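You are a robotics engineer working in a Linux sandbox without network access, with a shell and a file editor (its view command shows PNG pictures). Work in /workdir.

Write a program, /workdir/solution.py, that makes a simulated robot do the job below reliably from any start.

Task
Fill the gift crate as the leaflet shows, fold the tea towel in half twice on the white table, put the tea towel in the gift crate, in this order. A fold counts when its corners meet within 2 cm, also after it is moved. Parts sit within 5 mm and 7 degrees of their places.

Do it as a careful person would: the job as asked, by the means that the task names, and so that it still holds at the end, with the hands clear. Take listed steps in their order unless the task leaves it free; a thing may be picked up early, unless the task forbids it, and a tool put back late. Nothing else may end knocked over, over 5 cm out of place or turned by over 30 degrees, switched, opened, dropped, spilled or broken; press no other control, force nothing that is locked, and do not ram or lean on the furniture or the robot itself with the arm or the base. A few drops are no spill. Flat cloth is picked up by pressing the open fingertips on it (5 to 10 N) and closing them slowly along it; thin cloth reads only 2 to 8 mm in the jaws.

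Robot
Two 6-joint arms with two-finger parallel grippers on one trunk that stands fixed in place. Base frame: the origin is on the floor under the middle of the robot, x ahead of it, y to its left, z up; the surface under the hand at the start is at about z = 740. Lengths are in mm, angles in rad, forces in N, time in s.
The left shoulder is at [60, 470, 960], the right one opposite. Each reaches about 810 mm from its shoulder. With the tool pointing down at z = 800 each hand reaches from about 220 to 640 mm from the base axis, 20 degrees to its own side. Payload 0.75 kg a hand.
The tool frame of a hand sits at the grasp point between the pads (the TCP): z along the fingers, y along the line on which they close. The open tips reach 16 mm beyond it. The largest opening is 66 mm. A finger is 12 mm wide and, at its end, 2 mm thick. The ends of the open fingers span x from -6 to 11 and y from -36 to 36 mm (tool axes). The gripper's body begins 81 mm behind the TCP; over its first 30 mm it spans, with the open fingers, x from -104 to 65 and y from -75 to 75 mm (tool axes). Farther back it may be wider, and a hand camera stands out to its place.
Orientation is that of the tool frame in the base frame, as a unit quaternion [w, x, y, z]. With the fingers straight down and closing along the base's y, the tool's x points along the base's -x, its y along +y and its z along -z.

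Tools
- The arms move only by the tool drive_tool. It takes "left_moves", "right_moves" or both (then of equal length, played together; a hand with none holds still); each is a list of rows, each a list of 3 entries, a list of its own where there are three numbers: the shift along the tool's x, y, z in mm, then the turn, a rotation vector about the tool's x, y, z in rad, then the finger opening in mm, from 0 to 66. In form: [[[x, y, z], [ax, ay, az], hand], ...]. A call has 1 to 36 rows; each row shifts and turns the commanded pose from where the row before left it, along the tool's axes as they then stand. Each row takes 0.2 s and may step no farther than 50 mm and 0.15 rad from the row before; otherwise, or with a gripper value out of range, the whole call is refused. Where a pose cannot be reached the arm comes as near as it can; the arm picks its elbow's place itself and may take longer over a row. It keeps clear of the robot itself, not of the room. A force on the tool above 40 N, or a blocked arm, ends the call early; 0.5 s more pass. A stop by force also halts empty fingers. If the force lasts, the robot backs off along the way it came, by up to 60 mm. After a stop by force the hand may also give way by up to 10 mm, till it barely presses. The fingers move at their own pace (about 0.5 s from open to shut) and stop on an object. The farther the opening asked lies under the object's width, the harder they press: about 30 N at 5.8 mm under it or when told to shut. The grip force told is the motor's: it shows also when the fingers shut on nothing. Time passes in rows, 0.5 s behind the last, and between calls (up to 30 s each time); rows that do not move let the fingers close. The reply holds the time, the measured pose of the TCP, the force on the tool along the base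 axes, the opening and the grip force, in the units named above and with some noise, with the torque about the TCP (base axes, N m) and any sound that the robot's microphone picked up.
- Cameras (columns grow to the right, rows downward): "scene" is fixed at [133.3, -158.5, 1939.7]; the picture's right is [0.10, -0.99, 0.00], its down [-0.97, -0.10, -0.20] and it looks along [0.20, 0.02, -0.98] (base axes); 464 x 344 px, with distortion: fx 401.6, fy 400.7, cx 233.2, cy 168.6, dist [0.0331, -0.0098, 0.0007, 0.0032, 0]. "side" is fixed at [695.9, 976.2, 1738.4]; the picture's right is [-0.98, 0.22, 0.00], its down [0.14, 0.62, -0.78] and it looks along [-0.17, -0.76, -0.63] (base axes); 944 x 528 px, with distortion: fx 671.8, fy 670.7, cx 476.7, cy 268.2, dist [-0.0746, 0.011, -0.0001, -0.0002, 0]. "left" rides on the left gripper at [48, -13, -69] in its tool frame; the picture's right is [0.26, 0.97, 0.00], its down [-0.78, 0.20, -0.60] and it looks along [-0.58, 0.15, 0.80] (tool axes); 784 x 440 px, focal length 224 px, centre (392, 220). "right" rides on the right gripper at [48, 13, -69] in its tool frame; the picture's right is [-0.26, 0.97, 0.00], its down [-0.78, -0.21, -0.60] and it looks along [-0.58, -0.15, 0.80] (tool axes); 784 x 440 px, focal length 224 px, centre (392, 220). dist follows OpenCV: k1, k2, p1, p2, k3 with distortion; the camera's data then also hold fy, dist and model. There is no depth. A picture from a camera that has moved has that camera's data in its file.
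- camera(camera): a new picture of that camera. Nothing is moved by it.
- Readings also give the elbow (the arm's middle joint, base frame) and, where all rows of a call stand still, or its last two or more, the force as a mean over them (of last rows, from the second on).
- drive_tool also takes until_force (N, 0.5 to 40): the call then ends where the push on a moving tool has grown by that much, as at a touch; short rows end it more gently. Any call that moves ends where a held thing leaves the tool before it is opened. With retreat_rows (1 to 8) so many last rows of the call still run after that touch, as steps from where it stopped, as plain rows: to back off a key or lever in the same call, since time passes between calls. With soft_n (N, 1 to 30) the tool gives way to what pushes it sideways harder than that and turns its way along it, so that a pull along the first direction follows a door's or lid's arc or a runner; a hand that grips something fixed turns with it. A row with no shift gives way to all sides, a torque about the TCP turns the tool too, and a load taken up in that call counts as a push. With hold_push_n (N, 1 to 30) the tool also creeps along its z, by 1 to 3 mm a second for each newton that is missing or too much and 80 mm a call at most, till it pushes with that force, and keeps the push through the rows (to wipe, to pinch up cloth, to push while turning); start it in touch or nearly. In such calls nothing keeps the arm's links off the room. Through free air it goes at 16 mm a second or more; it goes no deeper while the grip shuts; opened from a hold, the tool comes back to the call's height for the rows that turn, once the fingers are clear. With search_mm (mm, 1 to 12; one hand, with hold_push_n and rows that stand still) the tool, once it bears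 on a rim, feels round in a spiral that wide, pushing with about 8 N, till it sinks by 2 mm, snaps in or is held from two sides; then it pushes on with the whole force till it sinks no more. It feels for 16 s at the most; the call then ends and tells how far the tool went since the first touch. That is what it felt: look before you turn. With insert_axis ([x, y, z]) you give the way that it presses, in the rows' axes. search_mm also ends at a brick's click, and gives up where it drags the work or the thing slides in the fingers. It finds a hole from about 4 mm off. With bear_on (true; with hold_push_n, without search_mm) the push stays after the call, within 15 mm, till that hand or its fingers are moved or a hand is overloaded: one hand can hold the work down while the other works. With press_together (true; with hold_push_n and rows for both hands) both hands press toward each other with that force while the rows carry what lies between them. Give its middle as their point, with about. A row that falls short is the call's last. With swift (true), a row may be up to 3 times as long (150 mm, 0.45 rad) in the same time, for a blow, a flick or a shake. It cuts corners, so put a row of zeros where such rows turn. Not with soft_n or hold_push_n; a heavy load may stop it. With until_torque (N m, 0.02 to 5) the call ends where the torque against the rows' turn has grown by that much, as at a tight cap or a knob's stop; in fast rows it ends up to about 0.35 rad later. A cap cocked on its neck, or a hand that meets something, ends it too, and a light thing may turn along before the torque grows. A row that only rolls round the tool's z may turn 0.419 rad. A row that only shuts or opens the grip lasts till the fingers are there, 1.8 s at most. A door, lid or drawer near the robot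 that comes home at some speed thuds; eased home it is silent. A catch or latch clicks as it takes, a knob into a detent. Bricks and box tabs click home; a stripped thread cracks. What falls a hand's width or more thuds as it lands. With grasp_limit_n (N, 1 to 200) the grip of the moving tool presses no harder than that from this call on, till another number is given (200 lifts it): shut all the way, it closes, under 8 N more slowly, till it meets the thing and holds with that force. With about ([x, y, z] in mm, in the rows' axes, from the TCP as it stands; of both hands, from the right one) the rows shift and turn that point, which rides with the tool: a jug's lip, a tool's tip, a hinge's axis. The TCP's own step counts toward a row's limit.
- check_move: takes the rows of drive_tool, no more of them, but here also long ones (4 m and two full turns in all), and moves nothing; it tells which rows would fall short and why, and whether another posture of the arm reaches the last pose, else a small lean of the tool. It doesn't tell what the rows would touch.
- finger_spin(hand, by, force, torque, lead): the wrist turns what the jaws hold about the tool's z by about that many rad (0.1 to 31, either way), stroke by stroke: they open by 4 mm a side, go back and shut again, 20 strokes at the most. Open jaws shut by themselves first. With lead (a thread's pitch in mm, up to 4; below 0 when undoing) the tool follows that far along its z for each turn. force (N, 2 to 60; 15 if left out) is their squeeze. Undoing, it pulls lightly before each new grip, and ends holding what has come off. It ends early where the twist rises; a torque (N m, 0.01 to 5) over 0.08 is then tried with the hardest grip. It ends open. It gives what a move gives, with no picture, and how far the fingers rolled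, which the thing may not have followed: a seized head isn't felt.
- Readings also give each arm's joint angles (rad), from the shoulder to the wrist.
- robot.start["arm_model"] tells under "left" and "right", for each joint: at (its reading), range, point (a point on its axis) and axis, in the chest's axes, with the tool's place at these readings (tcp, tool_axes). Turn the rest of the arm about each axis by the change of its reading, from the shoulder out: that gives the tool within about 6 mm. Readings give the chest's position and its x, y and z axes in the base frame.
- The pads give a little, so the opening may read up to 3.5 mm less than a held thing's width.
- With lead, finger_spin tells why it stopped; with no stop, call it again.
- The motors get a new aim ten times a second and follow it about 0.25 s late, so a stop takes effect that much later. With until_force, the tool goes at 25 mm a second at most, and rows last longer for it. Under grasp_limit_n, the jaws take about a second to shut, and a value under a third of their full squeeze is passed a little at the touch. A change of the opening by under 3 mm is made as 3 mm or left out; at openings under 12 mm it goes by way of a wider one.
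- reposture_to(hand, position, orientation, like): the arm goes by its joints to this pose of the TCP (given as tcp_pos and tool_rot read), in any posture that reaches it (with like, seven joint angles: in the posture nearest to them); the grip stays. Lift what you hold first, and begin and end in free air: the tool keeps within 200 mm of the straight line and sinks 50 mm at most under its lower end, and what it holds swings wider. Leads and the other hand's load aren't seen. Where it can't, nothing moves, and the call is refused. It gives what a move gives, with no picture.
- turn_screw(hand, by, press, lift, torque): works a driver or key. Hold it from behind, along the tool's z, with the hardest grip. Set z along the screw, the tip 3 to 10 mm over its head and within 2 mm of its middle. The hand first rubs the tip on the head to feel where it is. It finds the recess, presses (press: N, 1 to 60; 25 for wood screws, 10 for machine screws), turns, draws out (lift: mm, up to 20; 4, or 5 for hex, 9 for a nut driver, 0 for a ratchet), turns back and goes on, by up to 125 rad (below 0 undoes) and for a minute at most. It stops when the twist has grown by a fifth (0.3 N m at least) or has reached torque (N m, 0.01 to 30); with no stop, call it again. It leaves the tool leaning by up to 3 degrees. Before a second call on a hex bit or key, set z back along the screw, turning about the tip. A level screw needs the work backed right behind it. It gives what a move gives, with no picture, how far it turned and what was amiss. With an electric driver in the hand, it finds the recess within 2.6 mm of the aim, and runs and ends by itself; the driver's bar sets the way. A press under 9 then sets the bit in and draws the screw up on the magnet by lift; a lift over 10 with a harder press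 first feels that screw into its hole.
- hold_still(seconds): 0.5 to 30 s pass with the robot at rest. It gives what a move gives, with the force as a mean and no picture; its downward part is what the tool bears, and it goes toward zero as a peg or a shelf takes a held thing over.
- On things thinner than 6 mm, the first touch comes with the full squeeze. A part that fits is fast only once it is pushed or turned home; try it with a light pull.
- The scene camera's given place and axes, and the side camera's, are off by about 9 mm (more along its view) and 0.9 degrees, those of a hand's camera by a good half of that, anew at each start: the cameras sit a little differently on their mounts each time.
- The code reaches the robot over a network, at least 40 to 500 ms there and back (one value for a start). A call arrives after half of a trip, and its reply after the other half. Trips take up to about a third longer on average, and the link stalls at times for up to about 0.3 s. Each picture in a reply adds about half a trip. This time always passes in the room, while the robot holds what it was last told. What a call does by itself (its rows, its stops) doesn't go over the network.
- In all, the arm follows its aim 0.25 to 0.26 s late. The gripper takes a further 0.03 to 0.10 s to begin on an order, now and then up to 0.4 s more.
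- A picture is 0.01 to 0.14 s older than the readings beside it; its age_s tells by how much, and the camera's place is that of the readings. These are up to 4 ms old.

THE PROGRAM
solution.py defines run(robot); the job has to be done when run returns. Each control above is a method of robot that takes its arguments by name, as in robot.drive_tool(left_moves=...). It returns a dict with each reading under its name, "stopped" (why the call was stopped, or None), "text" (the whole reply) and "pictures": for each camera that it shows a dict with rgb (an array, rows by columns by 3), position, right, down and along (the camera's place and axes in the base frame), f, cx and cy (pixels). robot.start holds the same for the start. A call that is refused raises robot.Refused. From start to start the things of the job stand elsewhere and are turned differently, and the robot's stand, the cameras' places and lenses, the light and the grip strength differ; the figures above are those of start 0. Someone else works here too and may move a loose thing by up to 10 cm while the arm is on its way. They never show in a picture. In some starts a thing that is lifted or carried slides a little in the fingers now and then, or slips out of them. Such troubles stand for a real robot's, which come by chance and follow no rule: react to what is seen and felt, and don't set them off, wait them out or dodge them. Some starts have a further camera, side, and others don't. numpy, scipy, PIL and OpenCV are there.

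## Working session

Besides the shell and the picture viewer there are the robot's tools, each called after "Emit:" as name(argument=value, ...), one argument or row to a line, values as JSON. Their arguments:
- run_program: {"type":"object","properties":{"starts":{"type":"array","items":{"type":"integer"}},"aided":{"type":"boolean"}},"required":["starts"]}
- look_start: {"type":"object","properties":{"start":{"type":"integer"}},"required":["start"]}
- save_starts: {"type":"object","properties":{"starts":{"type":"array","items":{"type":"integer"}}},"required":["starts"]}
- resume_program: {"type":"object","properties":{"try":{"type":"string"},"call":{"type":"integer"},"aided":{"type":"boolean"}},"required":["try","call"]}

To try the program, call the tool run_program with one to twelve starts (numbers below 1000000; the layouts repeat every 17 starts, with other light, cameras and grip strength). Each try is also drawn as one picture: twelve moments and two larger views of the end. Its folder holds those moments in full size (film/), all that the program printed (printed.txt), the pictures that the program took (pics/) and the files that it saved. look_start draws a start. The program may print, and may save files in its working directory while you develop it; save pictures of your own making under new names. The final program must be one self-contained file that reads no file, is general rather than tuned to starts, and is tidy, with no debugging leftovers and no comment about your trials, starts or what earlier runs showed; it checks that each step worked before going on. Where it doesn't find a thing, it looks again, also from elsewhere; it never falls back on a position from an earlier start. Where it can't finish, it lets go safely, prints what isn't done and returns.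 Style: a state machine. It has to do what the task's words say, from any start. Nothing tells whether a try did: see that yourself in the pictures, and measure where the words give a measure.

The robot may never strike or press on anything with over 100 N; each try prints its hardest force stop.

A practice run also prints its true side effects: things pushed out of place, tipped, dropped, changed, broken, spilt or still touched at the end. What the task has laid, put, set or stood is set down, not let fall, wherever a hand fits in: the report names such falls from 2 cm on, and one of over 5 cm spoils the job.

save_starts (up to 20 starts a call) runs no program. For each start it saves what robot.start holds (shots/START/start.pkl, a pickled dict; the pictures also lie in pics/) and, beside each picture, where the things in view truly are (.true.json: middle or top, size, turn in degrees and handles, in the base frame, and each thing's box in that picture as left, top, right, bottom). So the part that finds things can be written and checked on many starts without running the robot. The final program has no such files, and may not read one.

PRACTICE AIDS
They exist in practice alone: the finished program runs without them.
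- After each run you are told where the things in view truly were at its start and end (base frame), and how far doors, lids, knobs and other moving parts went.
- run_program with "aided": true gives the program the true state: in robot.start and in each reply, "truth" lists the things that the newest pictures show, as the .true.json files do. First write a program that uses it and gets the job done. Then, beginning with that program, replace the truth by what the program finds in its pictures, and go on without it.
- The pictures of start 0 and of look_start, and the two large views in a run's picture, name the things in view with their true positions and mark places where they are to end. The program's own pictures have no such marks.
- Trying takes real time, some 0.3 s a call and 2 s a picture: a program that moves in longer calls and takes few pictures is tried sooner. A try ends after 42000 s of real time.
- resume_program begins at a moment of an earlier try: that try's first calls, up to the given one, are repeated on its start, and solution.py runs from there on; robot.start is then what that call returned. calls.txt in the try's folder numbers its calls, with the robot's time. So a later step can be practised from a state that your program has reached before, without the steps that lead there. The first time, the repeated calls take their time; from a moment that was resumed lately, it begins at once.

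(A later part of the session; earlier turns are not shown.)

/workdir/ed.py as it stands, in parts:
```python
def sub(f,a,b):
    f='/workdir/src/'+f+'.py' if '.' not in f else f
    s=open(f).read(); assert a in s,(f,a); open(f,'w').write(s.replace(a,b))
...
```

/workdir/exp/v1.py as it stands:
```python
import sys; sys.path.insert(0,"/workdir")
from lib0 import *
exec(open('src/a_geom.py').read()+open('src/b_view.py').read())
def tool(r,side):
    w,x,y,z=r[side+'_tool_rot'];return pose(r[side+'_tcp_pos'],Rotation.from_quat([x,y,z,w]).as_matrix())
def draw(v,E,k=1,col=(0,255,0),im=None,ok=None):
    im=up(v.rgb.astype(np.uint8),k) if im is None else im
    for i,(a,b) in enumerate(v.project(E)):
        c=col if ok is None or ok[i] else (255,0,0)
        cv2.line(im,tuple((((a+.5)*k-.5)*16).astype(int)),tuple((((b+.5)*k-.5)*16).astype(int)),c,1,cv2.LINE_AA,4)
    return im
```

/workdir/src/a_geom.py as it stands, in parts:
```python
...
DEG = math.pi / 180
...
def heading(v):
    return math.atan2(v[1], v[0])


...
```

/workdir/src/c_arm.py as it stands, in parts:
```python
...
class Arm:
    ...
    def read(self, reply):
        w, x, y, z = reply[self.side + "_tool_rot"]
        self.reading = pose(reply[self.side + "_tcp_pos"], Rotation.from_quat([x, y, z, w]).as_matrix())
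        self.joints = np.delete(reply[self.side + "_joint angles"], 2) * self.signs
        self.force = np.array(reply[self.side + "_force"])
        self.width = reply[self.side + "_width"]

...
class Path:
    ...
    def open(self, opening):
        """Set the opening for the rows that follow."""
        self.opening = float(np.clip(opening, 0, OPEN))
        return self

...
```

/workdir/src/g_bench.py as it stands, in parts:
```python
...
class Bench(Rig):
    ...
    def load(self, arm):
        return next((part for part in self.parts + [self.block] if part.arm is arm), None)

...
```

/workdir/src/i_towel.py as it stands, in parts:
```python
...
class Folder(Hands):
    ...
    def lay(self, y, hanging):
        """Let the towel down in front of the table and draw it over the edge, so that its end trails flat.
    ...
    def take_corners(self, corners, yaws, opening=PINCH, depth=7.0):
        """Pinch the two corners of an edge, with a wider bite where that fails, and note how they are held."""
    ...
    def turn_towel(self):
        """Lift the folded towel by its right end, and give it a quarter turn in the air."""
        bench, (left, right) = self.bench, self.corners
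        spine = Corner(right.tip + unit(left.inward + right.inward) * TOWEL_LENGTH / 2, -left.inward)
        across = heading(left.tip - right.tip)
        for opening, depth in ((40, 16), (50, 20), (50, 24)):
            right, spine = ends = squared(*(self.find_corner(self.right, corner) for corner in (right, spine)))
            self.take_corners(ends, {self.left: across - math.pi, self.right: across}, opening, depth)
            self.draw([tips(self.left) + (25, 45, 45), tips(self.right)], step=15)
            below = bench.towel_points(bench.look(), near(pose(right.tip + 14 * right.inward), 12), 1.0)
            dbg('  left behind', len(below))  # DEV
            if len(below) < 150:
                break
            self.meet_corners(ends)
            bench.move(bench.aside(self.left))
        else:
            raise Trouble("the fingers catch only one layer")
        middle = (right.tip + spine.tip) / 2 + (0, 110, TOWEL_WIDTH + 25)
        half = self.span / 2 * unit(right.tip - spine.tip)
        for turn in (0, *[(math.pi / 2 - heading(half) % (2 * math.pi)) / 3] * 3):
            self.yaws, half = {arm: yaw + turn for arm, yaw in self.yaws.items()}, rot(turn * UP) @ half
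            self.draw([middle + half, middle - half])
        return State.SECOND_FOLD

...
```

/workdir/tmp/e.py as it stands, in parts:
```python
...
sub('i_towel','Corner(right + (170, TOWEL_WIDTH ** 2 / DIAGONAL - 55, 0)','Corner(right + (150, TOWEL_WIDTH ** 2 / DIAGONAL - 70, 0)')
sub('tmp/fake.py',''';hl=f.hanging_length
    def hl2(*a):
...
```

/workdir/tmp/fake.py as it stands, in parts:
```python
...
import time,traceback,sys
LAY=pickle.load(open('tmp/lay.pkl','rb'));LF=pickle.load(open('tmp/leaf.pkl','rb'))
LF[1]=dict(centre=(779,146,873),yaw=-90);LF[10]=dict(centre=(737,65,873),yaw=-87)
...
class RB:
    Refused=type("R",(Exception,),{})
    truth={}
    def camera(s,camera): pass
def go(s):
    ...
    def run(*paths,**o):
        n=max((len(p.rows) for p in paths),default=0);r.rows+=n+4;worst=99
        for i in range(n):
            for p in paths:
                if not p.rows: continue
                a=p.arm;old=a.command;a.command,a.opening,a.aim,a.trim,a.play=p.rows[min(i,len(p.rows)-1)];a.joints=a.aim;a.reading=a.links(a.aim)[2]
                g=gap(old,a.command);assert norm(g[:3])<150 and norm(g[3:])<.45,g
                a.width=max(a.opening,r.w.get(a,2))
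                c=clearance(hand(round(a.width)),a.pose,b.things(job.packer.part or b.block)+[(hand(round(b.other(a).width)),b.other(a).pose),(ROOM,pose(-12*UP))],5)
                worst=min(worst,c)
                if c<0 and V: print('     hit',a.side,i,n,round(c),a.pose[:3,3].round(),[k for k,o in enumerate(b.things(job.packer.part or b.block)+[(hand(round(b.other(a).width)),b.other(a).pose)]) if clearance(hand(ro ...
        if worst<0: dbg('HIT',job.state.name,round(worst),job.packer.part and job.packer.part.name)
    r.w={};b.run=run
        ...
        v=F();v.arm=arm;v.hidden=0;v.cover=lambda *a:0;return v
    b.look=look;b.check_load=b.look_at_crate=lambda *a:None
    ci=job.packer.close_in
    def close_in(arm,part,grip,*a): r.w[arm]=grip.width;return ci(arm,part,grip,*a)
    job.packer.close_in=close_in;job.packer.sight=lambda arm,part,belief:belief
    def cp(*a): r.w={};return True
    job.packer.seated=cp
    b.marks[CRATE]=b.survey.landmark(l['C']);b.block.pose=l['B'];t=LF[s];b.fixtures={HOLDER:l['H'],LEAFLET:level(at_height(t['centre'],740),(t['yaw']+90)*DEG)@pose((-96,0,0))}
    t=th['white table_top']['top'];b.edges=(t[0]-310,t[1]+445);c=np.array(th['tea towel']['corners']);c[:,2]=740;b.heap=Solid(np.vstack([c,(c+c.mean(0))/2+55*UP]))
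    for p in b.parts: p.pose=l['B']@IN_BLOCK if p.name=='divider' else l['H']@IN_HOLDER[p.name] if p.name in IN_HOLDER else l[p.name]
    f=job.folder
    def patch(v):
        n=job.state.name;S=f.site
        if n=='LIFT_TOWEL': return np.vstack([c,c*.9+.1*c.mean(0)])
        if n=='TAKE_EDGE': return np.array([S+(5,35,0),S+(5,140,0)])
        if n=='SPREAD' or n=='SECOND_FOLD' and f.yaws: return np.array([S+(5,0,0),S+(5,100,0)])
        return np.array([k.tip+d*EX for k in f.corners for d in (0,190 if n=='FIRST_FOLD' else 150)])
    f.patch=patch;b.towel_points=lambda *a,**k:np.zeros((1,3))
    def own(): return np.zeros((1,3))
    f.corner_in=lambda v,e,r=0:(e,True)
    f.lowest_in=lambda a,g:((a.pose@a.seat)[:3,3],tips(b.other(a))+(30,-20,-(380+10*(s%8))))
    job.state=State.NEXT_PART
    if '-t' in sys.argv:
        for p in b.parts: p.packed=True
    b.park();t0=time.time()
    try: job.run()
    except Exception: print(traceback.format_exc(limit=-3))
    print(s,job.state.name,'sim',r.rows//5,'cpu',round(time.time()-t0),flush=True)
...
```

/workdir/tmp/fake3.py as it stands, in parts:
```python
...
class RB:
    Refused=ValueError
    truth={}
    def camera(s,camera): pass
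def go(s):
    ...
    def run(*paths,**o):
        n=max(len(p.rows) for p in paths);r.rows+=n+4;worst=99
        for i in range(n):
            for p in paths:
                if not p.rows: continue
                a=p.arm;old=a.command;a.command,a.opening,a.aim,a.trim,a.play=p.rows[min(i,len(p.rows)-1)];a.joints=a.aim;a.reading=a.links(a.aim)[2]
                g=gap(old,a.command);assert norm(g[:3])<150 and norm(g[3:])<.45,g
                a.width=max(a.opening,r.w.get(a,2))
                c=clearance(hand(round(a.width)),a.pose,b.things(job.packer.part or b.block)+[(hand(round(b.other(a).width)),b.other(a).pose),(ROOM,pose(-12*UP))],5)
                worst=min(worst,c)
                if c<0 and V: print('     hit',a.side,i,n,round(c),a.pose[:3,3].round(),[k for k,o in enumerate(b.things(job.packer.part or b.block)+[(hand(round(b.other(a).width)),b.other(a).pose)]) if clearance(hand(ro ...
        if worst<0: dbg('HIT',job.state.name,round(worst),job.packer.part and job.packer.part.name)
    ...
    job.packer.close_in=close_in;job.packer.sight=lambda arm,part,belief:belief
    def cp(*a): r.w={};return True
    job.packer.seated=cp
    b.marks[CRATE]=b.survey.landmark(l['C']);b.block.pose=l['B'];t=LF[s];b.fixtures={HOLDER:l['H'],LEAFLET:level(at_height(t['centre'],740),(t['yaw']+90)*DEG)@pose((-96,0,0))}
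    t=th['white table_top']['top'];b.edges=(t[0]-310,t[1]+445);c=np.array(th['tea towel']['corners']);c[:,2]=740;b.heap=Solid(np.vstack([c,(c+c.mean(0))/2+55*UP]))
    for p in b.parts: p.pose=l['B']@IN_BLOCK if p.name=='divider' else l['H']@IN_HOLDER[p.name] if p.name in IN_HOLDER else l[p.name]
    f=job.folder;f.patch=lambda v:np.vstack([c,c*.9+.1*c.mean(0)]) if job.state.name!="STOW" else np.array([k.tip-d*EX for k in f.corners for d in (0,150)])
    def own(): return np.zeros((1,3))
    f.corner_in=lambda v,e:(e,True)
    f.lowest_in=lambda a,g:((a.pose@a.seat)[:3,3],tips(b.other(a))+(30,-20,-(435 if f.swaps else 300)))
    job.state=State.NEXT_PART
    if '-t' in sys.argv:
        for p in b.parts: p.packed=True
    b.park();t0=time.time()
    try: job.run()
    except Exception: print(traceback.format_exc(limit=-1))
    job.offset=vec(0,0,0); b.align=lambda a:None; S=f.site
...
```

```bash
cd /workdir && cat exp/dev.py exp/full.py exp/res.py exp/logger.py exp/v2.py ed.py d.sh
```

```text
NAMES = {'red jar': 'rhubarb sauce jar', 'purple jar': 'chia jam jar', 'yellow jar': 'maple syrup jar', 'green jar': 'chutney jar', 'divider': 'crate divider', 'spoon': 'jam spoon', 'dipper': 'syrup dipper'}
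def g6(g): return np.r_[g[:3], g[3:] / DEG].round(1)
def gs(g): return '%s/%d/w%d' % (apply(g.tool, TIP).round(), round(math.acos(-g.tool[2, 2]) / DEG), g.width)
def err(part, T):
    t = LOG.truth.get(NAMES[part.name])
    if not t: return '--'
    return np.r_[apply(T, part.model.high * UP / 2) - t['centre'], wrap(heading(T[:3, 0]) / DEG - t['yaw'], 180) * (part.turns is TWOFOLD), math.acos(min(1, T[2, 2])) / DEG, t['tilt']].round(1)
def seat_err(part):
    t, c = LOG.truth.get(NAMES[part.name]), LOG.truth.get('gift crate')
    if not t: return '--'
    C = level(at_height(c['centre'], 740), c['yaw'] * DEG)
    return np.r_[apply(inv(C @ part.home), t['centre']) - part.model.high * UP / 2, wrap(t['yaw'] - c['yaw'], 180), t['tilt']].round(1)
def rel_err(b, part, T):
    t, c = LOG.truth.get(NAMES[part.name]), LOG.truth.get('gift crate')
    if not t: return '--'
    return (apply(inv(b.crate) @ T, part.model.high * UP / 2) - apply(inv(level(at_height(c['centre'], 740), c['yaw'] * DEG)), t['centre'])).round(1)
def own(): return np.array(LOG.truth['tea towel']['own_corners'])
def gaps(): C = own(); return [int(norm(C[i] - C[j])) for i, j in ((0, 3), (1, 2), (0, 1), (2, 3), (0, 2), (1, 3))]
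def checkpoint(job):
    "save what is needed to resume"
    b = job.bench
    dbg('==', job.state.name)
    d = dict(state=job.state.name, err=[o.error for o in (b.scene, b.left, b.right)], seat=[a.seat for a in b.arms],
             arm=[(a.command, a.opening, a.aim, a.trim, a.play) for a in b.arms], crate=b.crate if CRATE in b.marks else None,
             fix=list(b.fixtures.values()), heap=b.heap and b.heap.parts[0], edges=b.edges,
             parts=[dict(p.__dict__, model=None, grips=None, turns=None, arm=p.arm and p.arm.side, grip=p.grip and p.grips.index(p.grip)) for p in b.parts + [b.block]],
             part=job.packer.part and job.packer.part.name,
             folder={k: [tuple(c) for c in v] if k == 'corners' and v else v for k, v in job.folder.__dict__.items() if k not in ('bench', 'left', 'right', 'yaws', 'grips')}, grips={a.side: y for a, y in job.folder.grips.items()}, yaws={a.side: y for a, y in job.folder.yaws.items()})
    _cps[LOG.n] = d; _pk.dump(_cps, open('cp.pkl', 'wb'))
_cps = {}
def restore(robot, run, n):
    d = _pk.load(open('/workdir/runs/%s/cp.pkl' % run, 'rb'))[n]
    now = robot.start
    first = _pk.load(open('/workdir/shots/0/start.pkl', 'rb'))
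    robot.start = first; job = Job(robot); b = job.bench; robot.start = dict(now, pictures=now.get('pictures') or {})
    b.survey = Survey()
    for o, e, s in zip((b.scene, b.left, b.right), d['err'], (SCENE_SPREAD, ARM_SPREAD, ARM_SPREAD)):
        o.error = e; b.survey.register(o, s); b.survey.add([o], lambda x, e=e, s=s: (x - e) / s * 30)
    for a, s, c in zip(b.arms, d['seat'], d['arm']):
        a.read(now if 'left_tcp_pos' in now else robot.hold_still(seconds=0.5)); a.seat = s; a.command, a.opening, a.aim, a.trim, a.play = c
    b.marks[CRATE] = m = b.survey.landmark(d['crate']); b.survey.add([m], lambda e: e / vec(.5, .5, .003))
    b.fixtures = dict(zip((HOLDER, LEAFLET), d['fix'])); b.heap = None if d['heap'] is None else Solid(d['heap']); b.edges = d['edges']
    for p, q in zip(b.parts + [b.block], d['parts']):
        p.__dict__.update({k: v for k, v in q.items() if k in ('pose', 'last', 'in_hand', 'packed', 'home')})
        p.arm = q['arm'] and getattr(b, q['arm']); p.grip = None if q['grip'] is None else p.grips[min(q['grip'], len(p.grips) - 1)]
        if p.name == d['part']: job.packer.part = p
    job.folder.__dict__.update(d['folder']); job.folder.yaws = {getattr(b, k): v for k, v in d['yaws'].items()}
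    job.folder.corners = [Corner(*c) for c in d['folder'].get('corners') or []]
    job.folder.grips = {getattr(b, k): v for k, v in d.get('grips', {}).items()}
    job.state = State[d['state']]
    return job
def guarded(f):
    try: f()
    except Exception as e:
        import traceback; dbg(traceback.format_exc()); print(repr(e)[:200])
def auto_restore(robot):
    import glob
    now = robot.start
    for fn in sorted(glob.glob('/workdir/runs/*/cp.pkl'))[::-1]:
        cps = _pk.load(open(fn, 'rb')); f = open(fn.replace('cp.pkl', 'log.pkl'), 'rb'); last = hit = None
        while True:
            try: n, name, kw, r, t = _pk.load(f)
            except Exception: break
            last = r if 'left_tcp_pos' in r else last
            if n in cps and abs(last['time_s'] - now.get('time_s', last['time_s'])) < 4:
                if 'left_tcp_pos' not in now: now = robot.start = robot.hold_still(seconds=0.5)
                if all(norm(np.subtract(last[k], now[k])) < 1.2 for k in ('left_tcp_pos', 'right_tcp_pos')):
                    hit = n
        if hit is not None: dbg('restored', fn, hit); job = restore(robot, fn.split('/')[-2], hit); job.bench.look(); return job

def run(robot):
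    guarded(lambda: Job(robot).run())

def run(robot):
    guarded(lambda: auto_restore(robot).run())

import pickle as _pk, time as _time
np.set_printoptions(precision=2, suppress=True, linewidth=200)
class _Log:
    def __init__(s, robot):
        s._r = robot; s.start = robot.start; s.Refused = robot.Refused; s.n = 0
        s.f = open('log.pkl', 'wb'); s.t0 = _time.time(); s.truth = {}; s.now = 0
        import os; os.makedirs('im', exist_ok=True)
        s._put('start', {}, robot.start)
    def _put(s, name, kw, r):
        d = dict(r); d['pictures'] = {}
        s.now = r.get('time_s', s.now)
        for t in r.get('truth') or []: s.truth[t['name'] + ('_top' if 'top' in t else '')] = t
        for c, p in (r.get('pictures') or {}).items():
            fn = 'im/%03d_%s.png' % (s.n, c); cv2.imwrite(fn, np.ascontiguousarray(p['rgb'][..., ::-1]))
            d['pictures'][c] = dict(p, rgb=fn)
        _pk.dump((s.n, name, kw, d, _time.time() - s.t0), s.f); s.f.flush()
    def __getattr__(s, name):
        def call(**kw):
            r = getattr(s._r, name)(**kw); s.n += 1; s._put(name, kw, r); return r
        return call
_run = run
def run(robot):
    global LOG
    LOG = _Log(robot); print('began', _time.strftime('%H:%M:%S'))
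    try: _run(LOG)
    finally: print('ended', _time.strftime('%H:%M:%S'), 'real', round(_time.time() - LOG.t0), 'cpu', round(_time.process_time()), 'sim', LOG.now)
_dbg = None
def dbg(*a):
    global _dbg
    if _dbg is None: _dbg = open('dbg.txt', 'w')
    print('[%d %.0fs]' % (LOG.n, LOG.now), *[round(float(x), 2) if isinstance(x, (float, np.floating)) else x for x in a], file=_dbg, flush=True)
_views = []
_look = Rig.look
def _look2(self, arm=None, alone=False):
    v = _look(self, arm, alone); v.n = LOG.n
    _views.append((LOG.n, v.placed, v.owner, v.T.copy(), np.packbits(v.hidden > 0), None if arm is None else arm.pose)); return v
Rig.look = _look2
_run2 = run
def run(robot):
    try: _run2(robot)
    finally: _pk.dump({n: (pl(o.error), T, h, P) for n, pl, o, T, h, P in _views}, open('views.pkl', 'wb'))
import sys; sys.path.insert(0,"/workdir")
from lib0 import *
for _f in sorted(glob.glob('src/*.py')): exec(compile(open(_f).read(),_f,'exec'))
exec('def tool'+open('exp/v1.py').read().split('def tool')[1])
def g6(g): return np.r_[g[:3], g[3:] / DEG].round(1)
def calviews(d,final=True,only=None):
    "dict n -> calibrated View (with .cam .tool .truth .read)"
    C=pickle.load(open(f'runs/{d}/views.pkl','rb'));out={};th={}
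    for n,name,kw,r,t in runlog(d):
        if 'left_tcp_pos' in r:last=r
        for t in r.get('truth') or []: th[t['name']+('_top' if 'top' in t else '')]=t
        if n in C and (only is None or n in only):
            (c,p),=r['pictures'].items();p=dict(p,rgb=rd(f'runs/{d}/'+p['rgb']));v=View(p,C[n][0 if final else 1]);v.picture=p
            v.hidden=np.unpackbits(C[n][2])[:v.hidden.size].reshape(v.hidden.shape)*255;v.cam=c;v.arm=None if c=='scene' else c;v.tool=C[n][3];v.truth=dict(th);v.rd=last;v.n=n;out[n]=v
    return out
def tpose(t,z=740): return pose(at_height(t['centre'],z),rot(t['yaw']*DEG*UP))
def bright(im): return np.clip(im*min(2.5,200/np.percentile(im,90)),0,255).astype(np.uint8)
def rect(v,o,u,w,ur,wr,k,g=10,gamma=1):
    a,b=np.meshgrid(np.arange(ur[0],ur[1],1/k),np.arange(wr[1],wr[0],-1/k))
    px=v.project(o+a[...,None]*u+b[...,None]*w).astype(np.float32)
    im=bright(255*(np.maximum(cv2.remap(v.rgb,px,None,cv2.INTER_CUBIC),0)/255)**gamma)
    for x in range(int(np.ceil(ur[0]/g))*g,ur[1],g): im[::6,int((x-ur[0])*k)]=(0,255,0) if x else (0,0,255); cv2.putText(im,str(x),(int((x-ur[0])*k),10),0,.33,(255,0,255))
    for y in range(int(np.ceil(wr[0]/g+.01))*g,wr[1],g): im[int((wr[1]-y)*k),::6]=(0,255,0); cv2.putText(im,str(y),(0,int((wr[1]-y)*k)),0,.33,(255,0,255))
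    return im
def sub(f,a,b):
    f='/workdir/src/'+f+'.py' if '.' not in f else f
    s=open(f).read(); assert a in s,(f,a); open(f,'w').write(s.replace(a,b))
def cut(f,a,b,new):
    "replace from a up to (not including) b; b=None: to the end"
    f='/workdir/src/'+f+'.py' if '.' not in f else f
    s=open(f).read(); i=s.index(a); j=s.index(b,i+1) if b else len(s); open(f,'w').write(s[:i]+new+s[j:])
#!/bin/bash
# d.sh RUN [grep -v pattern] : compact debug log
grep -v '^    \|^  File\|Traceback' /workdir/runs/$1/dbg.txt | sed 's/  */ /g; s/\[ /[/g; s/ \]/]/g; s/-0\. /0 /g; s/\. / /g; s/\.\]/]/g' | sed 's/np.float64//g; s/array//g; s/\.,//g' | grep -v "${2:-XXXX}"
```

```bash
cd /workdir && python3 - <<'E'
from ed import sub
sub('tmp/fake.py','n=max(len(p.rows) for p in paths)','n=max((len(p.rows) for p in paths),default=0)')
sub('tmp/fake.py','f.corner_in=lambda v,e:(e,True)','f.corner_in=lambda v,e,r=0:(e,True)')
sub('tmp/fake.py','Refused=ValueError','Refused=type("R",(Exception,),{})')
E
time python3 tmp/fake.py -t 2>&1 | tail -80
```

```text
   site [310. 100. 740.] 126.0 96.0
   HIT TURN_TOWEL -3 None
   HIT SECOND_FOLD -9 None
The crate is filled, and the folded towel lies in it.
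3 DONE sim 235 cpu 12
   site [260. 100. 740.] 84.0 81.0
   HIT TURN_TOWEL -3 None
   HIT SECOND_FOLD -1 None
The crate is filled, and the folded towel lies in it.
4 DONE sim 236 cpu 11
   site [260. 170. 740.] 60.0 0.0
   block to [646. 364. 740.]
   HIT TURN_TOWEL -3 None
   HIT TURN_TOWEL -2 None
   block to [413. 340. 740.]
The crate is filled, and the folded towel lies in it.
5 DONE sim 273 cpu 13
   site [310. 100. 740.] 144.0 66.0
   HIT TURN_TOWEL -3 None
   HIT SECOND_FOLD -9 None
The crate is filled, and the folded towel lies in it.
6 DONE sim 239 cpu 12
   site [310. 140. 740.] 66.0 0.0
   block to [718. 328. 740.]
   HIT TURN_TOWEL -3 None
   HIT TURN_TOWEL -2 None
   HIT SECOND_FOLD -15 None
   block to [461. 216. 740.]
The crate is filled, and the folded towel lies in it.
7 DONE sim 280 cpu 11
   site [260.  40. 740.] 57.0 51.0
   HIT TURN_TOWEL -3 None
   HIT SECOND_FOLD 0 None
The crate is filled, and the folded towel lies in it.
8 DONE sim 236 cpu 13
   site [260.  70. 740.] 126.0 63.0
   HIT TURN_TOWEL -3 None
   HIT SECOND_FOLD -10 None
The crate is filled, and the folded towel lies in it.
9 DONE sim 236 cpu 12
   site [260.  40. 740.] 123.0 66.0
   HIT TURN_TOWEL -3 None
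   HIT SECOND_FOLD -15 None
The crate is filled, and the folded towel lies in it.
10 DONE sim 237 cpu 12
   site [310. 130. 740.] 42.0 51.0
   HIT TURN_TOWEL -3 None
   HIT SECOND_FOLD -11 None
The crate is filled, and the folded towel lies in it.
11 DONE sim 236 cpu 12
   site [260.  70. 740.] 34.98571136907181 45.0
   HIT TURN_TOWEL -3 None
   HIT SECOND_FOLD 0 None
The crate is filled, and the folded towel lies in it.
12 DONE sim 235 cpu 12
   site [260. 100. 740.] 69.26037828369118 84.0
   HIT TURN_TOWEL -3 None
   HIT SECOND_FOLD -2 None
The crate is filled, and the folded towel lies in it.
13 DONE sim 235 cpu 13
   site [310.  50. 740.] 66.0 60.0
   HIT TURN_TOWEL -3 None
   HIT SECOND_FOLD -11 None
The crate is filled, and the folded towel lies in it.
14 DONE sim 236 cpu 12
   site [260. 190. 740.] 73.54590403278758 0.0
   block to [730. 364. 740.]
   HIT TURN_TOWEL -3 None
   HIT TURN_TOWEL -2 None
   block to [419. 278. 740.]
The crate is filled, and the folded towel lies in it.
15 DONE sim 280 cpu 13
   site [260. 100. 740.] 66.0 0.0
   block to [418. 340. 740.]
   HIT TURN_TOWEL -3 None
   HIT TURN_TOWEL -3 None
   HIT SECOND_FOLD -2 None
   block to [413. 239. 740.]
The crate is filled, and the folded towel lies in it.
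16 DONE sim 269 cpu 13
real	3m30.890s
user	3m32.377s
sys	0m0.342s
```

```bash
cd /workdir && (python3 tmp/fake.py -t -v 0 2>&1 | cut -c1-220 | grep -v 'drew\|off ' | head -90) & (cd /workdir; python3 tmp/fake.py -t -v 10 2>&1 | cut -c1-200 | sed -n '/== TURN_TOWEL/,$p' > tmp/o.txt); wait; echo; cat /workdir/tmp/o.txt
```

```text
   == NEXT_PART
   == MAKE_ROOM
   site [260.  30. 740.] 0.0 48.0
   == LIFT_TOWEL
     pinch ('left', array([462.,  80., 743.]), -74, 21)
     pressed (2, array([-2.,  2., -5.]), 0) [0. 0. 0.]
     lifted [2] [0. 0. 0.]
   == TAKE_DIAGONAL
     lowest [390.  30. 949.] 5.522841916416722e-12 true [-390.  -30. -949.]
     caught 2 [0. 0. 0.]
     stretch 439.1487374764083 [ 0.  0.  0.  0. -0.] [ 0.   0.8 -0.5] [0.  0.4 0.7] [0. 0. 0.]
   == TAKE_EDGE
     laid 188.37186372802228 93.83661524790637 -5.0
     pinch ('left', array([293.,  76., 743.]), -113, 14)
     pressed (2, array([-2.,  3., -8.]), 0) [0. 0. 0.]
     lifted [2] [0. 0. 0.]
     stretch 270.0000000000001 [ 0.  0. -0.  0.] [ 0.   0.8 -0.5] [0.  0.4 0.7] [0. 0. 0.]
   == SPREAD
     laid 292.0 145.4585154604094 -5.0
   == TAKE_END
     pinch ('left', array([286., 159., 742.]), -90, 7) ('right', array([286., -99., 742.]), 90, 7)
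     pressed (2, array([-2.,  3., -8.]), 0) (2, array([-2., -3., -8.]), 1) [0. 0. 0.]
     lifted [2, 2] [0. 0. 0.]
   == SPREAD
     laid 292.0 145.4585154604094 -5.0
   == FIRST_FOLD
     meet (array([286., 159., 742.]), -90, 7) (array([286., -99., 742.]), 90, 7) 0.0
     pressed (33.0, array([-1.,  1., -4.]), 0) (33.0, array([-1., -1., -4.]), 1) [0. 0. 0.]
   FOLDED [0. 0. 0.] 0
     sides [190.0, 300.0]
   == TURN_TOWEL
     pinch ('left', array([291., -94., 743.]), -90, 28) ('right', array([429., -94., 744.]), 90, 34)
     route left [213, 47, 11, 21, 20, 42]
     hit left 7 15 -2 [288. -85. 746.] []
     hit right 7 15 -2 [ 423. -103.  746.] []
     hit left 8 15 -2 [288. -85. 746.] []
     hit right 8 15 -2 [ 423. -103.  746.] []
     hit left 9 15 -2 [288. -85. 746.] []
     hit right 9 15 -2 [ 423. -103.  746.] []
     hit left 10 15 -2 [288. -85. 745.] []
     hit right 10 15 -2 [ 423. -103.  746.] []
     hit left 11 15 -2 [288. -85. 745.] []
     hit right 11 15 -2 [ 423. -103.  745.] []
     hit left 12 15 -2 [288. -85. 745.] []
     hit right 12 15 -2 [ 423. -103.  745.] []
     hit left 13 15 -3 [288. -85. 745.] []
     hit right 13 15 -2 [ 423. -103.  745.] []
     hit left 14 15 -3 [288. -85. 745.] []
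     hit right 14 15 -2 [ 423. -103.  745.] []
   HIT TURN_TOWEL -3 None
     pressed (2, array([ -3.,   8., -17.]), 0) (2, array([ -6.,  -6., -17.]), 1) [0. 0. 0.]
     lifted [2, 2] [0. 0. 0.]
     left behind 1
   == SECOND_FOLD
     laid 224.0 111.5846145997661 -5.0
     meet (array([291.,  86., 744.]), -180, 34) (array([291., -46., 743.]), 0, 28) 0.0
     hit right 2 10 -1 [333. -50. 802.] [10]
     hit left 3 10 -4 [315.  86. 797.] [10]
     hit right 3 10 -8 [327. -49. 799.] [10]
     hit left 4 10 -10 [311.  85. 794.] [10]
     hit right 4 10 -14 [321. -49. 795.] [10]
     hit left 5 10 -15 [308.  85. 791.] [10]
     hit right 5 10 -13 [315. -48. 792.] [10]
     hit left 6 10 -11 [304.  85. 788.] [10]
     hit right 6 10 -9 [309. -47. 788.] [10]
     hit left 7 10 -2 [301.  85. 785.] [10]
   HIT SECOND_FOLD -15 None
     pressed (43.0, array([-1.,  1., -4.]), 0) (43.0, array([-1., -2., -4.]), 1) [0. 0. 0.]
   FOLDED [0. 0. 0.] 0
     sides [150.0, 184.0]
   == STOW
     pinch ('right', array([401.,  20., 743.]), 90, 28)
     pressed (2, array([-17.,  -1.,  -3.]), 1) [0. 0. 0.]
     lifted [2] [0. 0. 0.]
   STOWED [ 469.  443. -740.] 0
   == INSPECT
   inspect 1 [ 469.34  443.26 -740.  ] [ 469.34  443.26 -740.  ] [0, 0, 0, 0, 0, 0, 0]
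   == RETURN_BLOCK
The crate is filled, and the folded towel lies in it.
0 DONE sim 238 cpu 14

   == TURN_TOWEL
     pinch ('left', array([291., -84., 743.]), -90, 28) ('right', array([429., -84., 744.]), 90, 34)
     route left [203, 46, 11, 15, 21, 41]
      off [ 0.  0.  0. -0.  0. -0.] [ 0.  0.  0. -0.  0. -0.]
     hit left 7 15 -2 [287. -75. 746.] []
     hit right 7 15 -2 [423. -93. 746.] []
     hit left 8 15 -2 [287. -75. 746.] []
     hit right 8 15 -2 [423. -93. 746.] []
     hit left 9 15 -2 [287. -75. 746.] []
     hit right 9 15 -2 [423. -93. 746.] []
     hit left 10 15 -2 [287. -75. 745.] []
     hit right 10 15 -2 [423. -93. 746.] []
     hit left 11 15 -2 [287. -75. 745.] []
     hit right 11 15 -2 [423. -93. 745.] []
     hit left 12 15 -2 [287. -75. 745.] []
     hit right 12 15 -2 [423. -93. 745.] []
     hit left 13 15 -3 [287. -75. 745.] []
     hit right 13 15 -2 [423. -93. 745.] []
     hit left 14 15 -3 [287. -75. 745.] []
     hit right 14 15 -2 [423. -93. 745.] []
   HIT TURN_TOWEL -3 None
     pressed (2, array([ -4.,   8., -17.]), 0) (2, array([ -6.,  -7., -17.]), 1) [0. 0. 0.]
     lifted [2, 2] [0. 0. 0.]
     drew [2, 2] [316. -39. 818.] [429. -84. 774.] | [0. 0. 0.]
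     left behind 1
     drew [2, 2] [ 292.    0. 1065.] [ 428.   -0. 1065.] | [0. 0. 0.]
     drew [2, 2] [ 302.   34. 1065.] [ 418.  -34. 1065.] | [0. 0. 0.]
     drew [2, 2] [ 326.   58. 1065.] [ 394.  -58. 1065.] | [0. 0. 0.]
     drew [2, 2] [ 360.   68. 1065.] [ 360.  -68. 1065.] | [0. 0. 0.]
   == SECOND_FOLD
     drew [2, 2] [ 260.   88. 1065.] [ 260.  -48. 1065.] | [0. 0. 0.]
     drew [2, 2] [ 180.   88. 1060.] [ 180.  -48. 1060.] | [0. 0. 0.]
     drew [2, 2] [180.  88. 975.] [180. -48. 975.] | [0. 0. 0.]
     drew [2, 2] [484.  88. 852.] [484. -48. 852.] | [0. 0. 0.]
     laid 224.0 111.5846145997661 -5.0
     drew [2, 2] [345.  88. 795.] [345. -48. 795.] | [0. 0. 0.]
     meet (array([291.,  86., 744.]), -180, 34) (array([291., -46., 743.]), 0, 28) 0.0
     hit right 2 10 -1 [333. -50. 802.] [10]
     hit left 3 10 -4 [315.  86. 797.] [10]
     hit right 3 10 -8 [327. -49. 799.] [10]
     hit left 4 10 -10 [311.  85. 794.] [10]
     hit right 4 10 -14 [321. -49. 795.] [10]
     hit left 5 10 -15 [308.  85. 791.] [10]
     hit right 5 10 -13 [315. -48. 792.] [10]
     hit left 6 10 -11 [304.  85. 788.] [10]
     hit right 6 10 -9 [309. -47. 788.] [10]
     hit left 7 10 -2 [301.  85. 785.] [10]
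   HIT SECOND_FOLD -15 None
      off [ 0.  0.  0. -0.  0. -0.] [ 0.  0.  0. -0.  0. -0.]
     pressed (43.0, array([-1.,  1., -4.]), 0) (43.0, array([-1., -2., -4.]), 1) [0. 0. 0.]
   FOLDED [0. 0. 0.] 0
     sides [150.0, 184.0]
   == STOW
     pinch ('right', array([401.,  20., 743.]), 90, 28)
      off [-0.  0.  0. -0. -0.  0.]
     pressed (2, array([-17.,  -1.,  -3.]), 1) [0. 0. 0.]
     lifted [2] [0. 0. 0.]
     drew [2] [340.  20. 970.] | [0. 0. 0.]
     drew [2] [ 575. -389.  970.] | [0. 0. 0.]
     drew [2] [ 394. -373.  770.] | [0. 0. 0.]
   STOWED [ 337.  447. -740.] 0
   == INSPECT
   inspect 1 [ 337.32  447.1  -740.  ] [ 337.32  447.1  -740.  ] [0, 0, 0, 0, 0, 0, 0]
   == RETURN_BLOCK
The crate is filled, and the folded towel lies in it.
10 DONE sim 237 cpu 14
```

```bash
cd /workdir && python3 - <<'E'
from ed import sub
sub('i_towel','self.take_corners(ends, {self.left: across - math.pi, self.right: across}, opening, depth)','self.take_corners(ends, {self.left: across - math.pi / 2, self.right: across}, opening, depth)')
exec(open('exp/v2.py').read())
LAY=pickle.load(open('tmp/lay.pkl','rb'));LF=pickle.load(open('tmp/leaf.pkl','rb'))
for s in range(17):
    l=LAY[s];th=load(s)[1]
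    print(s,'edge',round(th['white table_top']['top'][0]-310),round(th['white table_top']['top'][1]+445),'C',l['C'][:2,3].round(),round(heading(l['C'][:3,0])/DEG),'B',l['B'][:2,3].round(),'H',l['H'][:2,3].round(),'L',LF.get(s) and (np.round(LF[s]['centre'][:2]),round(LF[s]['yaw'])))
E
cat src/e_models.py
```

```text
0 edge 220 345 C [ 435. -477.] 89 B [405. 265.] H [527. 138.] L (array([739., -25.]), -90)
1 edge 270 495 C [ 430. -234.] -93 B [413. 341.] H [592. 327.] L None
2 edge 270 395 C [ 435. -332.] -92 B [410. 299.] H [601. 223.] L (array([770., 111.]), -90)
3 edge 270 495 C [ 482. -356.] -179 B [405. 380.] H [709. 413.] L (array([768., 121.]), -90)
4 edge 220 445 C [ 423. -270.] 93 B [379. 354.] H [591. 346.] L (array([722.,  34.]), -96)
5 edge 220 445 C [ 410. -189.] -174 B [413. 340.] H [590. 254.] L (array([739.,  75.]), -90)
6 edge 270 495 C [ 618. -385.] -56 B [406. 348.] H [644. 424.] L (array([786., 121.]), -90)
7 edge 270 395 C [ 444. -220.] -6 B [461. 216.] H [626. 325.] L (array([709.,  -4.]), -90)
8 edge 220 445 C [ 439. -323.] -102 B [429. 268.] H [609. 355.] L (array([734.,  36.]), -90)
9 edge 220 445 C [ 429. -357.] 98 B [433. 318.] H [578. 374.] L (array([724., 132.]), -92)
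10 edge 220 445 C [ 416. -375.] 85 B [442. 295.] H [607. 374.] L None
11 edge 270 445 C [ 416. -197.] 88 B [433. 356.] H [628. 282.] L (array([783., 142.]), -90)
12 edge 220 445 C [ 420. -261.] 86 B [370. 301.] H [538. 286.] L (array([707.,  86.]), -92)
13 edge 220 445 C [ 393. -295.] -89 B [424. 367.] H [592. 292.] L (array([739.,  75.]), -90)
14 edge 270 395 C [ 438. -345.] -91 B [473. 301.] H [628. 234.] L (array([786.,  64.]), -93)
15 edge 220 445 C [ 460. -175.] 10 B [419. 278.] H [632. 363.] L (array([739.,  69.]), -92)
16 edge 220 395 C [ 399. -280.] -91 B [413. 239.] H [588. 276.] L (array([725., -51.]), -88)


# --------------------------------------------------------------------------
# The rigid things of the job: their shapes, and finding them in a picture
# --------------------------------------------------------------------------

DRIFT = np.r_[0.7, 0.7, 0.7, vec(0.2, 0.2, 0.2) * DEG]  # how far two views of a still thing may disagree


class Belief:
    """A pose, with the spread of its error in the frame `pivot`."""

    def __init__(self, T, shift, turn, pivot=None):
        self.pose, self.pivot = T, pose(T[:3, 3]) if pivot is None else pivot
        self.root = np.diag(np.r_[np.ones(3) * shift, np.ones(3) * turn])


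class Model(Solid):
    """A thing that is known by its outline. Its frame lies in the middle of its foot.

    `tones` tells for each part how it stands out from what is behind it (None: not at all).
    """

    def __init__(self, colour, parts, tones, members=None):
        super().__init__(*parts)
        self.colour, self.tones, self.members = colour, tones, members or [self]
        self.shown = [i for i, tone in enumerate(tones) if tone is not None]

    def outline(self, view, T):
        """Edges that should show with the thing at T, and their tones."""
        edges, tones = [], []
        length = max(3.5, 7 * norm(T[:3, 3] - view.eye) / view.focal[0])
        for i in self.shown:
            rim = np.concatenate([pieces(a, b, length) for a, b in self.silhouette(i, apply(inv(T), view.eye))])
            rest = view.cover([apply(T, self.parts[j]) for j in self.shown if j != i])
            edges.append(rim[sample(rest, view.project(apply(T, rim.mean(1)))) == 0])
            tones += [self.tones[i]] * len(edges[-1])
        return np.concatenate(edges), np.reshape(tones, (-1, 3))

    def fit(self, view, guess, shift, turn, pivot=None):
        return self.refit(view, Belief(guess, shift, turn, pivot))

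    def refit(self, view, belief, crate=None):
        """Fit the pose in all six ways. The result can serve as the belief for a further view.

        At the `crate`, its walls hide some edges, and what lies behind the others may be light or dark.
        """
        edges, tones = self.outline(view, belief.pose)
        if crate is not None:
            seen = ~behind_boxes(apply(inv(crate), view.eye), apply(inv(crate) @ belief.pose, edges.mean(1)), CRATE.boxes)
            edges, tones = edges[seen], tones[seen] if self.colour in LID_TONES else ANY
        pivot, root = belief.pivot, belief.root
        inside = inv(pivot) @ belief.pose
        fit = EdgeFit(view, lambda u: apply(pivot @ twist(root @ u) @ inside, edges), tones, np.ones(6))
        fit.root = np.linalg.cholesky(root @ np.linalg.inv(np.eye(6) + fit.info / 6) @ root.T + np.diag(DRIFT ** 2))
        fit.x, fit.info = root @ fit.x, np.linalg.inv(root).T @ fit.info @ np.linalg.inv(root)
        fit.pose, fit.pivot, fit.size = pivot @ twist(fit.x) @ inside, pivot, (self.high - self.low).max()
        fit.model = self
        fit.merit = fit.score * min(1, 0.3 + self.filled(view, fit.pose)) if fit.share else 0.0
        return fit

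    def filled(self, view, T):
        """How much of the thing's place in the picture has its colour."""
        if self.colour is None:
            return 1.0
        inside = view.cover([apply(T, self.parts[i]) for i in self.shown]) > view.hidden
        return float(view.likeness(self.colour, inside).sum() / (inside.sum() + 3))


def sweep(view, image, probes, low, high, yaws, count, cell=4.0):
    """Level poses in an area at which the image is higher at each probe's first point than at its second."""
    border = math.ceil(np.hypot(probes[..., 0], probes[..., 1]).max() / cell) + 1
    layers = {z: view.read(image, floor_plan(vec(*low) - border * cell, vec(*high) + border * cell, cell, TABLE + z))
              for z in np.unique(probes[..., 2])}

    def around(point):
        i, j = np.round(point[:2] / cell).astype(int)
        return layers[point[2]][border + i:i - border, border + j:j - border]
    scores = np.array([sum(np.fmax(np.minimum(around(a) - around(b), 1), 0)
                           for a, b in np.dstack([apply(level((0, 0, 0), yaw), probes)[..., :2], probes[..., 2]]))
                       for yaw in yaws])
    peaks = np.argwhere((scores == ndimage.maximum_filter(scores, 9)) & (scores > 0.2 * len(probes)))
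    found = []
    for k, i, j in peaks[np.argsort(-scores[tuple(peaks.T)])][:300]:
        T = level((low[0] + i * cell, low[1] + j * cell, TABLE), yaws[k])
        if len(found) < count and all(norm(gap(T, other) * (1, 1, 1, 60, 60, 60)) > 20 for other in found):
            found.append(T)
    return found


def rectangle(lo, hi, z):
    """The four sides of a level rectangle, anticlockwise."""
    c = [(lo[0], lo[1], z), (hi[0], lo[1], z), (hi[0], hi[1], z), (lo[0], hi[1], z)]
    return list(zip(c, c[1:] + c[:1]))


class Crate(Model):
    """The crate's y axis points toward the bays of the jars."""

    OUTER, INNER, RIM, FLOOR, SLOT, SOCKET_TOP = 133.0, 125.0, 40.0, 6.0, 68.0, 34.0
    SOCKETS = {"spoon": (-108, 86.5), "dipper": (-108, 115.5)}
    BAYS = {"red": (-67.75, 99), "purple": (-13.25, 99), "yellow": (41.25, 99), "green": (96.2, 99)}

    def __init__(self):
        o, i = self.OUTER, self.INNER
        self.edges, self.edge_tones = np.zeros((0, 2, 3)), np.zeros((0, 3))
        self.lines(rectangle((-o, -o), (o, o), self.RIM), 22, ANY)
        self.lines(rectangle((-o, -o), (o, o), 1), 44, ANY)
        self.lines(rectangle((-i, -i), (i, i), self.RIM), 21, DARKER)
        self.walls = len(self.edges)
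        self.boxes = [((-o, -o, 0), (o, -i, self.RIM)), ((-o, i, 0), (o, o, self.RIM)),
                      ((-o, -o, 0), (-i, o, self.RIM)), ((i, -o, 0), (o, o, self.RIM))]
        for x in -95 + 54.5 * np.arange(4):
            self.boxes.append(((x - 1.6, 75, 0), (x + 1.6, i, 28)))
            self.lines(rectangle(*self.boxes[-1], 28)[1::2], 17, LIGHTER)
        for x, y in itertools.product((-i, i - 7), (self.SLOT - 8.5, self.SLOT + 3.5)):
            self.boxes.append(((x, y, 0), (x + 7, y + 5, 38)))
            self.lines(rectangle(*self.boxes[-1], 38), 10, LIGHTER)
        for place in self.SOCKETS.values():
            self.lines(arc(at_height(place, self.SOCKET_TOP), 9, 10), 9, LIGHTER)
            self.lines(arc(at_height(place, self.SOCKET_TOP - 1), 4.1, 6), 9, DARKER)
        super().__init__("wood", [box(*corners) for corners in self.boxes], [ANY] * 4)

    def lines(self, lines, length, tone):
        edges = np.concatenate([pieces(a, b, length) for a, b in lines])
        self.edges = np.concatenate([self.edges, edges])
        self.edge_tones = np.vstack([self.edge_tones, np.tile(tone, (len(edges), 1))])

    def outline(self, view, T):
        seen = ~behind_boxes(apply(inv(T), view.eye), self.edges.mean(1), self.boxes)
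        return self.edges[seen], self.edge_tones[seen]


BROWNER = 0.6 * DARKER + 0.6 * WARMER
LID_TONES = {"red": vec(0.9, -0.9, -0.2), "purple": vec(-0.2, -0.9, 0.9),
             "yellow": vec(0.3, 0.7, -1.0), "green": vec(-1.2, 1.2, -0.2)}
SHAFT = cylinder(3.5, 0, 75, 12)

CRATE = Crate()
JARS = {colour: Model(colour, [cylinder(21.5, 44, 57, 32), cylinder(22.5, 0, 44)], [tone, None])
        for colour, tone in LID_TONES.items()}
DIVIDER = Model("wood", [box((-124, -3, 0), (124, 3, 42))], [BROWNER])
BLOCK = Model("wood", [box((-45, -22, 0), (45, 22, 18))], [BROWNER])
SPOON = Model(None, [SHAFT, ellipsoid((10.2, 2, 16.2), 88)], [DARKER, ANY])
DIPPER = Model("wood", [SHAFT, cylinder(9.5, 75, 97)], [ANY] * 2)
HOLDER = Model("wood", [box((-45, -18, 0), (45, 18, 12))] + [cylinder(9, 12, 40) + x * EX for x in (-28, 28)],
               [WARMER] * 3)


def printed(*corners):
    """A patch on the leaflet, its corners given to the right of its middle and up from its foot."""
    return [up * unit((0.51, 0, 1)) + vec(depth, -right, 0) for right, up in corners for depth in (0, 0.5)]


# The leaflet with its stand, and the lower row of its pictures, which no shelf hides.
LEAFLET = Model("wood", [[(x, y, z) for x, z in ((-2, 0), (134, 268), (195, 0)) for y in (-212, 212)],
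                         printed((83, 14), (185, 14), (185, 118), (83, 118)),
                         printed((-62, 28), (38, 12), (62, 95), (-38, 108)),
                         printed((-183, 22), (-103, 8), (-88, 70), (-163, 82))], [None] + [BROWNER] * 3)


def joined(*members):
    """One model of several, each given with its pose."""
    return Model("wood", [apply(T, part) for model, T in members for part in model.parts],
                 [tone for model, _ in members for tone in model.tones], [model for model, _ in members])


IN_BLOCK, IN_HOLDER = pose(6 * UP), {"spoon": pose((-28, 0, 12)), "dipper": pose((28, 0, 12))}
DIVIDER_IN_BLOCK = joined((BLOCK, pose()), (DIVIDER, IN_BLOCK))
FULL_HOLDER = joined((HOLDER, pose()), (SPOON, IN_HOLDER["spoon"]), (DIPPER, IN_HOLDER["dipper"]))
DIPPER_IN_HOLDER = joined((HOLDER, pose()), (DIPPER, IN_HOLDER["dipper"]))


def best_fit(view, model, guesses, shift, turn, least=0.5):
    """The best of the fits from some guesses, or None if none shows enough of the thing."""
    best = None
    for guess in guesses:
        fit = model.fit(view, guess, shift, turn)
        worth = fit.merit * min(1, 2 * fit.used.mean())
        if worth > least:
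            best, least = fit, worth
    return best


def brownness(view):
    return (view.shades @ vec(2.2, -0.5, -3.2)) * (1 - view.likeness("red"))


def find_crate(view, low, high):
    side = [[(t, 129, Crate.RIM), (t, 119, Crate.RIM)] for t in np.linspace(-110, 110, 9)]
    probes = np.concatenate([apply(level((0, 0, 0), k * math.pi / 2), side) for k in range(4)]).round()
    guesses = sweep(view, 7 * view.shades.mean(-1), probes, low, high, np.arange(0, 90, 2) * DEG, 6, 3.0)
    return best_fit(view, CRATE, guesses, 6, 0.03, 0.36)


def find_jar(jar, view, low, high):
    probes = np.array([[r * toward(a) + 54 * UP for r in (inner, 33)]
                       for a in np.arange(12) * math.pi / 6 for inner in (7, 16)])
    guesses = sweep(view, view.likeness(jar.colour), probes, low, high, [0], 6)
    return best_fit(view, jar, guesses, (5, 5, 3), 0.02)


def find_divider(view, low, high):
    probes = np.array([[(x, 0, 32), (x, y, 32)] for x in (-115, -95, -75, -55, 55, 75, 95, 115) for y in (-26, 26)]
                      + [[(x, y, 18), (x, 3 * y, 18)] for x in (-30, 0, 30) for y in (-14, 14)], float)
    guesses = sweep(view, brownness(view), probes, low, high, np.arange(-90, 90, 3) * DEG, 8)
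    return best_fit(view, DIVIDER_IN_BLOCK, guesses, (8, 8, 5), (0.03, 0.03, 0.05))


def find_leaflet(view, low, high):
    pairs = [((inner, up), (outer, up)) for inner, outer in ((172, 198), (96, 70), (25, 66), (-40, -74), (-160, -196))
             for up in (35, 55)] + [((right, 32), (right, 2)) for right in (-125, 10, 105, 165)]
    probes = np.array([printed(*pair)[::2] for pair in pairs]).round()
    guesses = sweep(view, brownness(view), probes, (520, low[1]), high, np.arange(-21, 22, 3) * DEG, 5)
    return best_fit(view, LEAFLET, guesses, (6, 6, 3), (0.01, 0.02, 0.03), 0.25)


def find_holder(view, low, high, model=FULL_HOLDER):
    probes = np.array([[(x, y, 10), (x, 4 * y, 10)] for x in (-36, 0, 36) for y in (-8, 8)]
                      + [[(x, 0, 10), (1.6 * x, 0, 10)] for x in (-38, 38)]
                      + [[(x, 0, z), (x + d, 0, z)] for x in (-28, 28) for z in (60, 98) for d in (-20, 20)], float)
    guesses = sweep(view, brownness(view), probes, low, high, np.arange(-90, 90, 12) * DEG, 8)
    guesses = [T @ level((0, 0, 0), yaw) for T in guesses for yaw in (0, math.pi)]
    return best_fit(view, model, guesses, (6, 6, 4), (0.03, 0.03, 0.12))


def find_block(view, low, high):
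    probes = np.array([[(x, y, 16), (x, 3 * y, 16)] for x in (-35, 0, 35) for y in (-12, 12)]
                      + [[(x, y, 16), (1.7 * x, y, 16)] for x in (-35, 35) for y in (-12, 12)], float)
    guesses = sweep(view, brownness(view), probes, low, high, np.arange(-90, 90, 10) * DEG, 6)
    return best_fit(view, BLOCK, guesses, (6, 6, 3), (0.02, 0.02, 0.1))
```

```bash
cd /workdir && sed -i 's/if worst<0: dbg/if worst<-3.5: dbg/' tmp/fake.py; (python3 tmp/fake.py -t 0 1 2 3 4 5 6 7 > tmp/o1.txt 2>&1 &  python3 tmp/fake.py -t 8 9 10 11 12 13 14 15 16 > tmp/o2.txt 2>&1; wait); cat tmp/o1.txt tmp/o2.txt | grep -v 'The crate is'
```

```text
   site [260.  30. 740.] 0.0 48.0
0 DONE sim 238 cpu 14
   site [310. 100. 740.] 45.79301256742124 51.0
1 DONE sim 236 cpu 15
   site [310.  30. 740.] 45.39823785126467 90.0
2 DONE sim 237 cpu 16
   site [310. 100. 740.] 126.0 96.0
3 DONE sim 234 cpu 14
   site [260. 100. 740.] 84.0 81.0
4 DONE sim 235 cpu 13
   site [260. 170. 740.] 60.0 0.0
   block to [646. 364. 740.]
   block to [413. 340. 740.]
5 DONE sim 273 cpu 15
   site [310. 100. 740.] 144.0 66.0
6 DONE sim 238 cpu 13
   site [310. 140. 740.] 66.0 0.0
   block to [718. 328. 740.]
   block to [461. 216. 740.]
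7 DONE sim 279 cpu 16
   site [260.  40. 740.] 57.0 51.0
8 DONE sim 235 cpu 15
   site [260.  70. 740.] 126.0 63.0
9 DONE sim 236 cpu 15
   site [260.  40. 740.] 123.0 66.0
10 DONE sim 237 cpu 15
   site [310. 130. 740.] 42.0 51.0
11 DONE sim 236 cpu 15
   site [260.  70. 740.] 34.98571136907181 45.0
12 DONE sim 234 cpu 15
   site [260. 100. 740.] 69.26037828369118 84.0
13 DONE sim 235 cpu 15
   site [310.  50. 740.] 66.0 60.0
14 DONE sim 235 cpu 14
   site [260. 190. 740.] 73.54590403278758 0.0
   block to [730. 364. 740.]
   block to [419. 278. 740.]
15 DONE sim 280 cpu 15
   site [260. 100. 740.] 66.0 0.0
   block to [418. 340. 740.]
   block to [413. 239. 740.]
16 DONE sim 269 cpu 16
```

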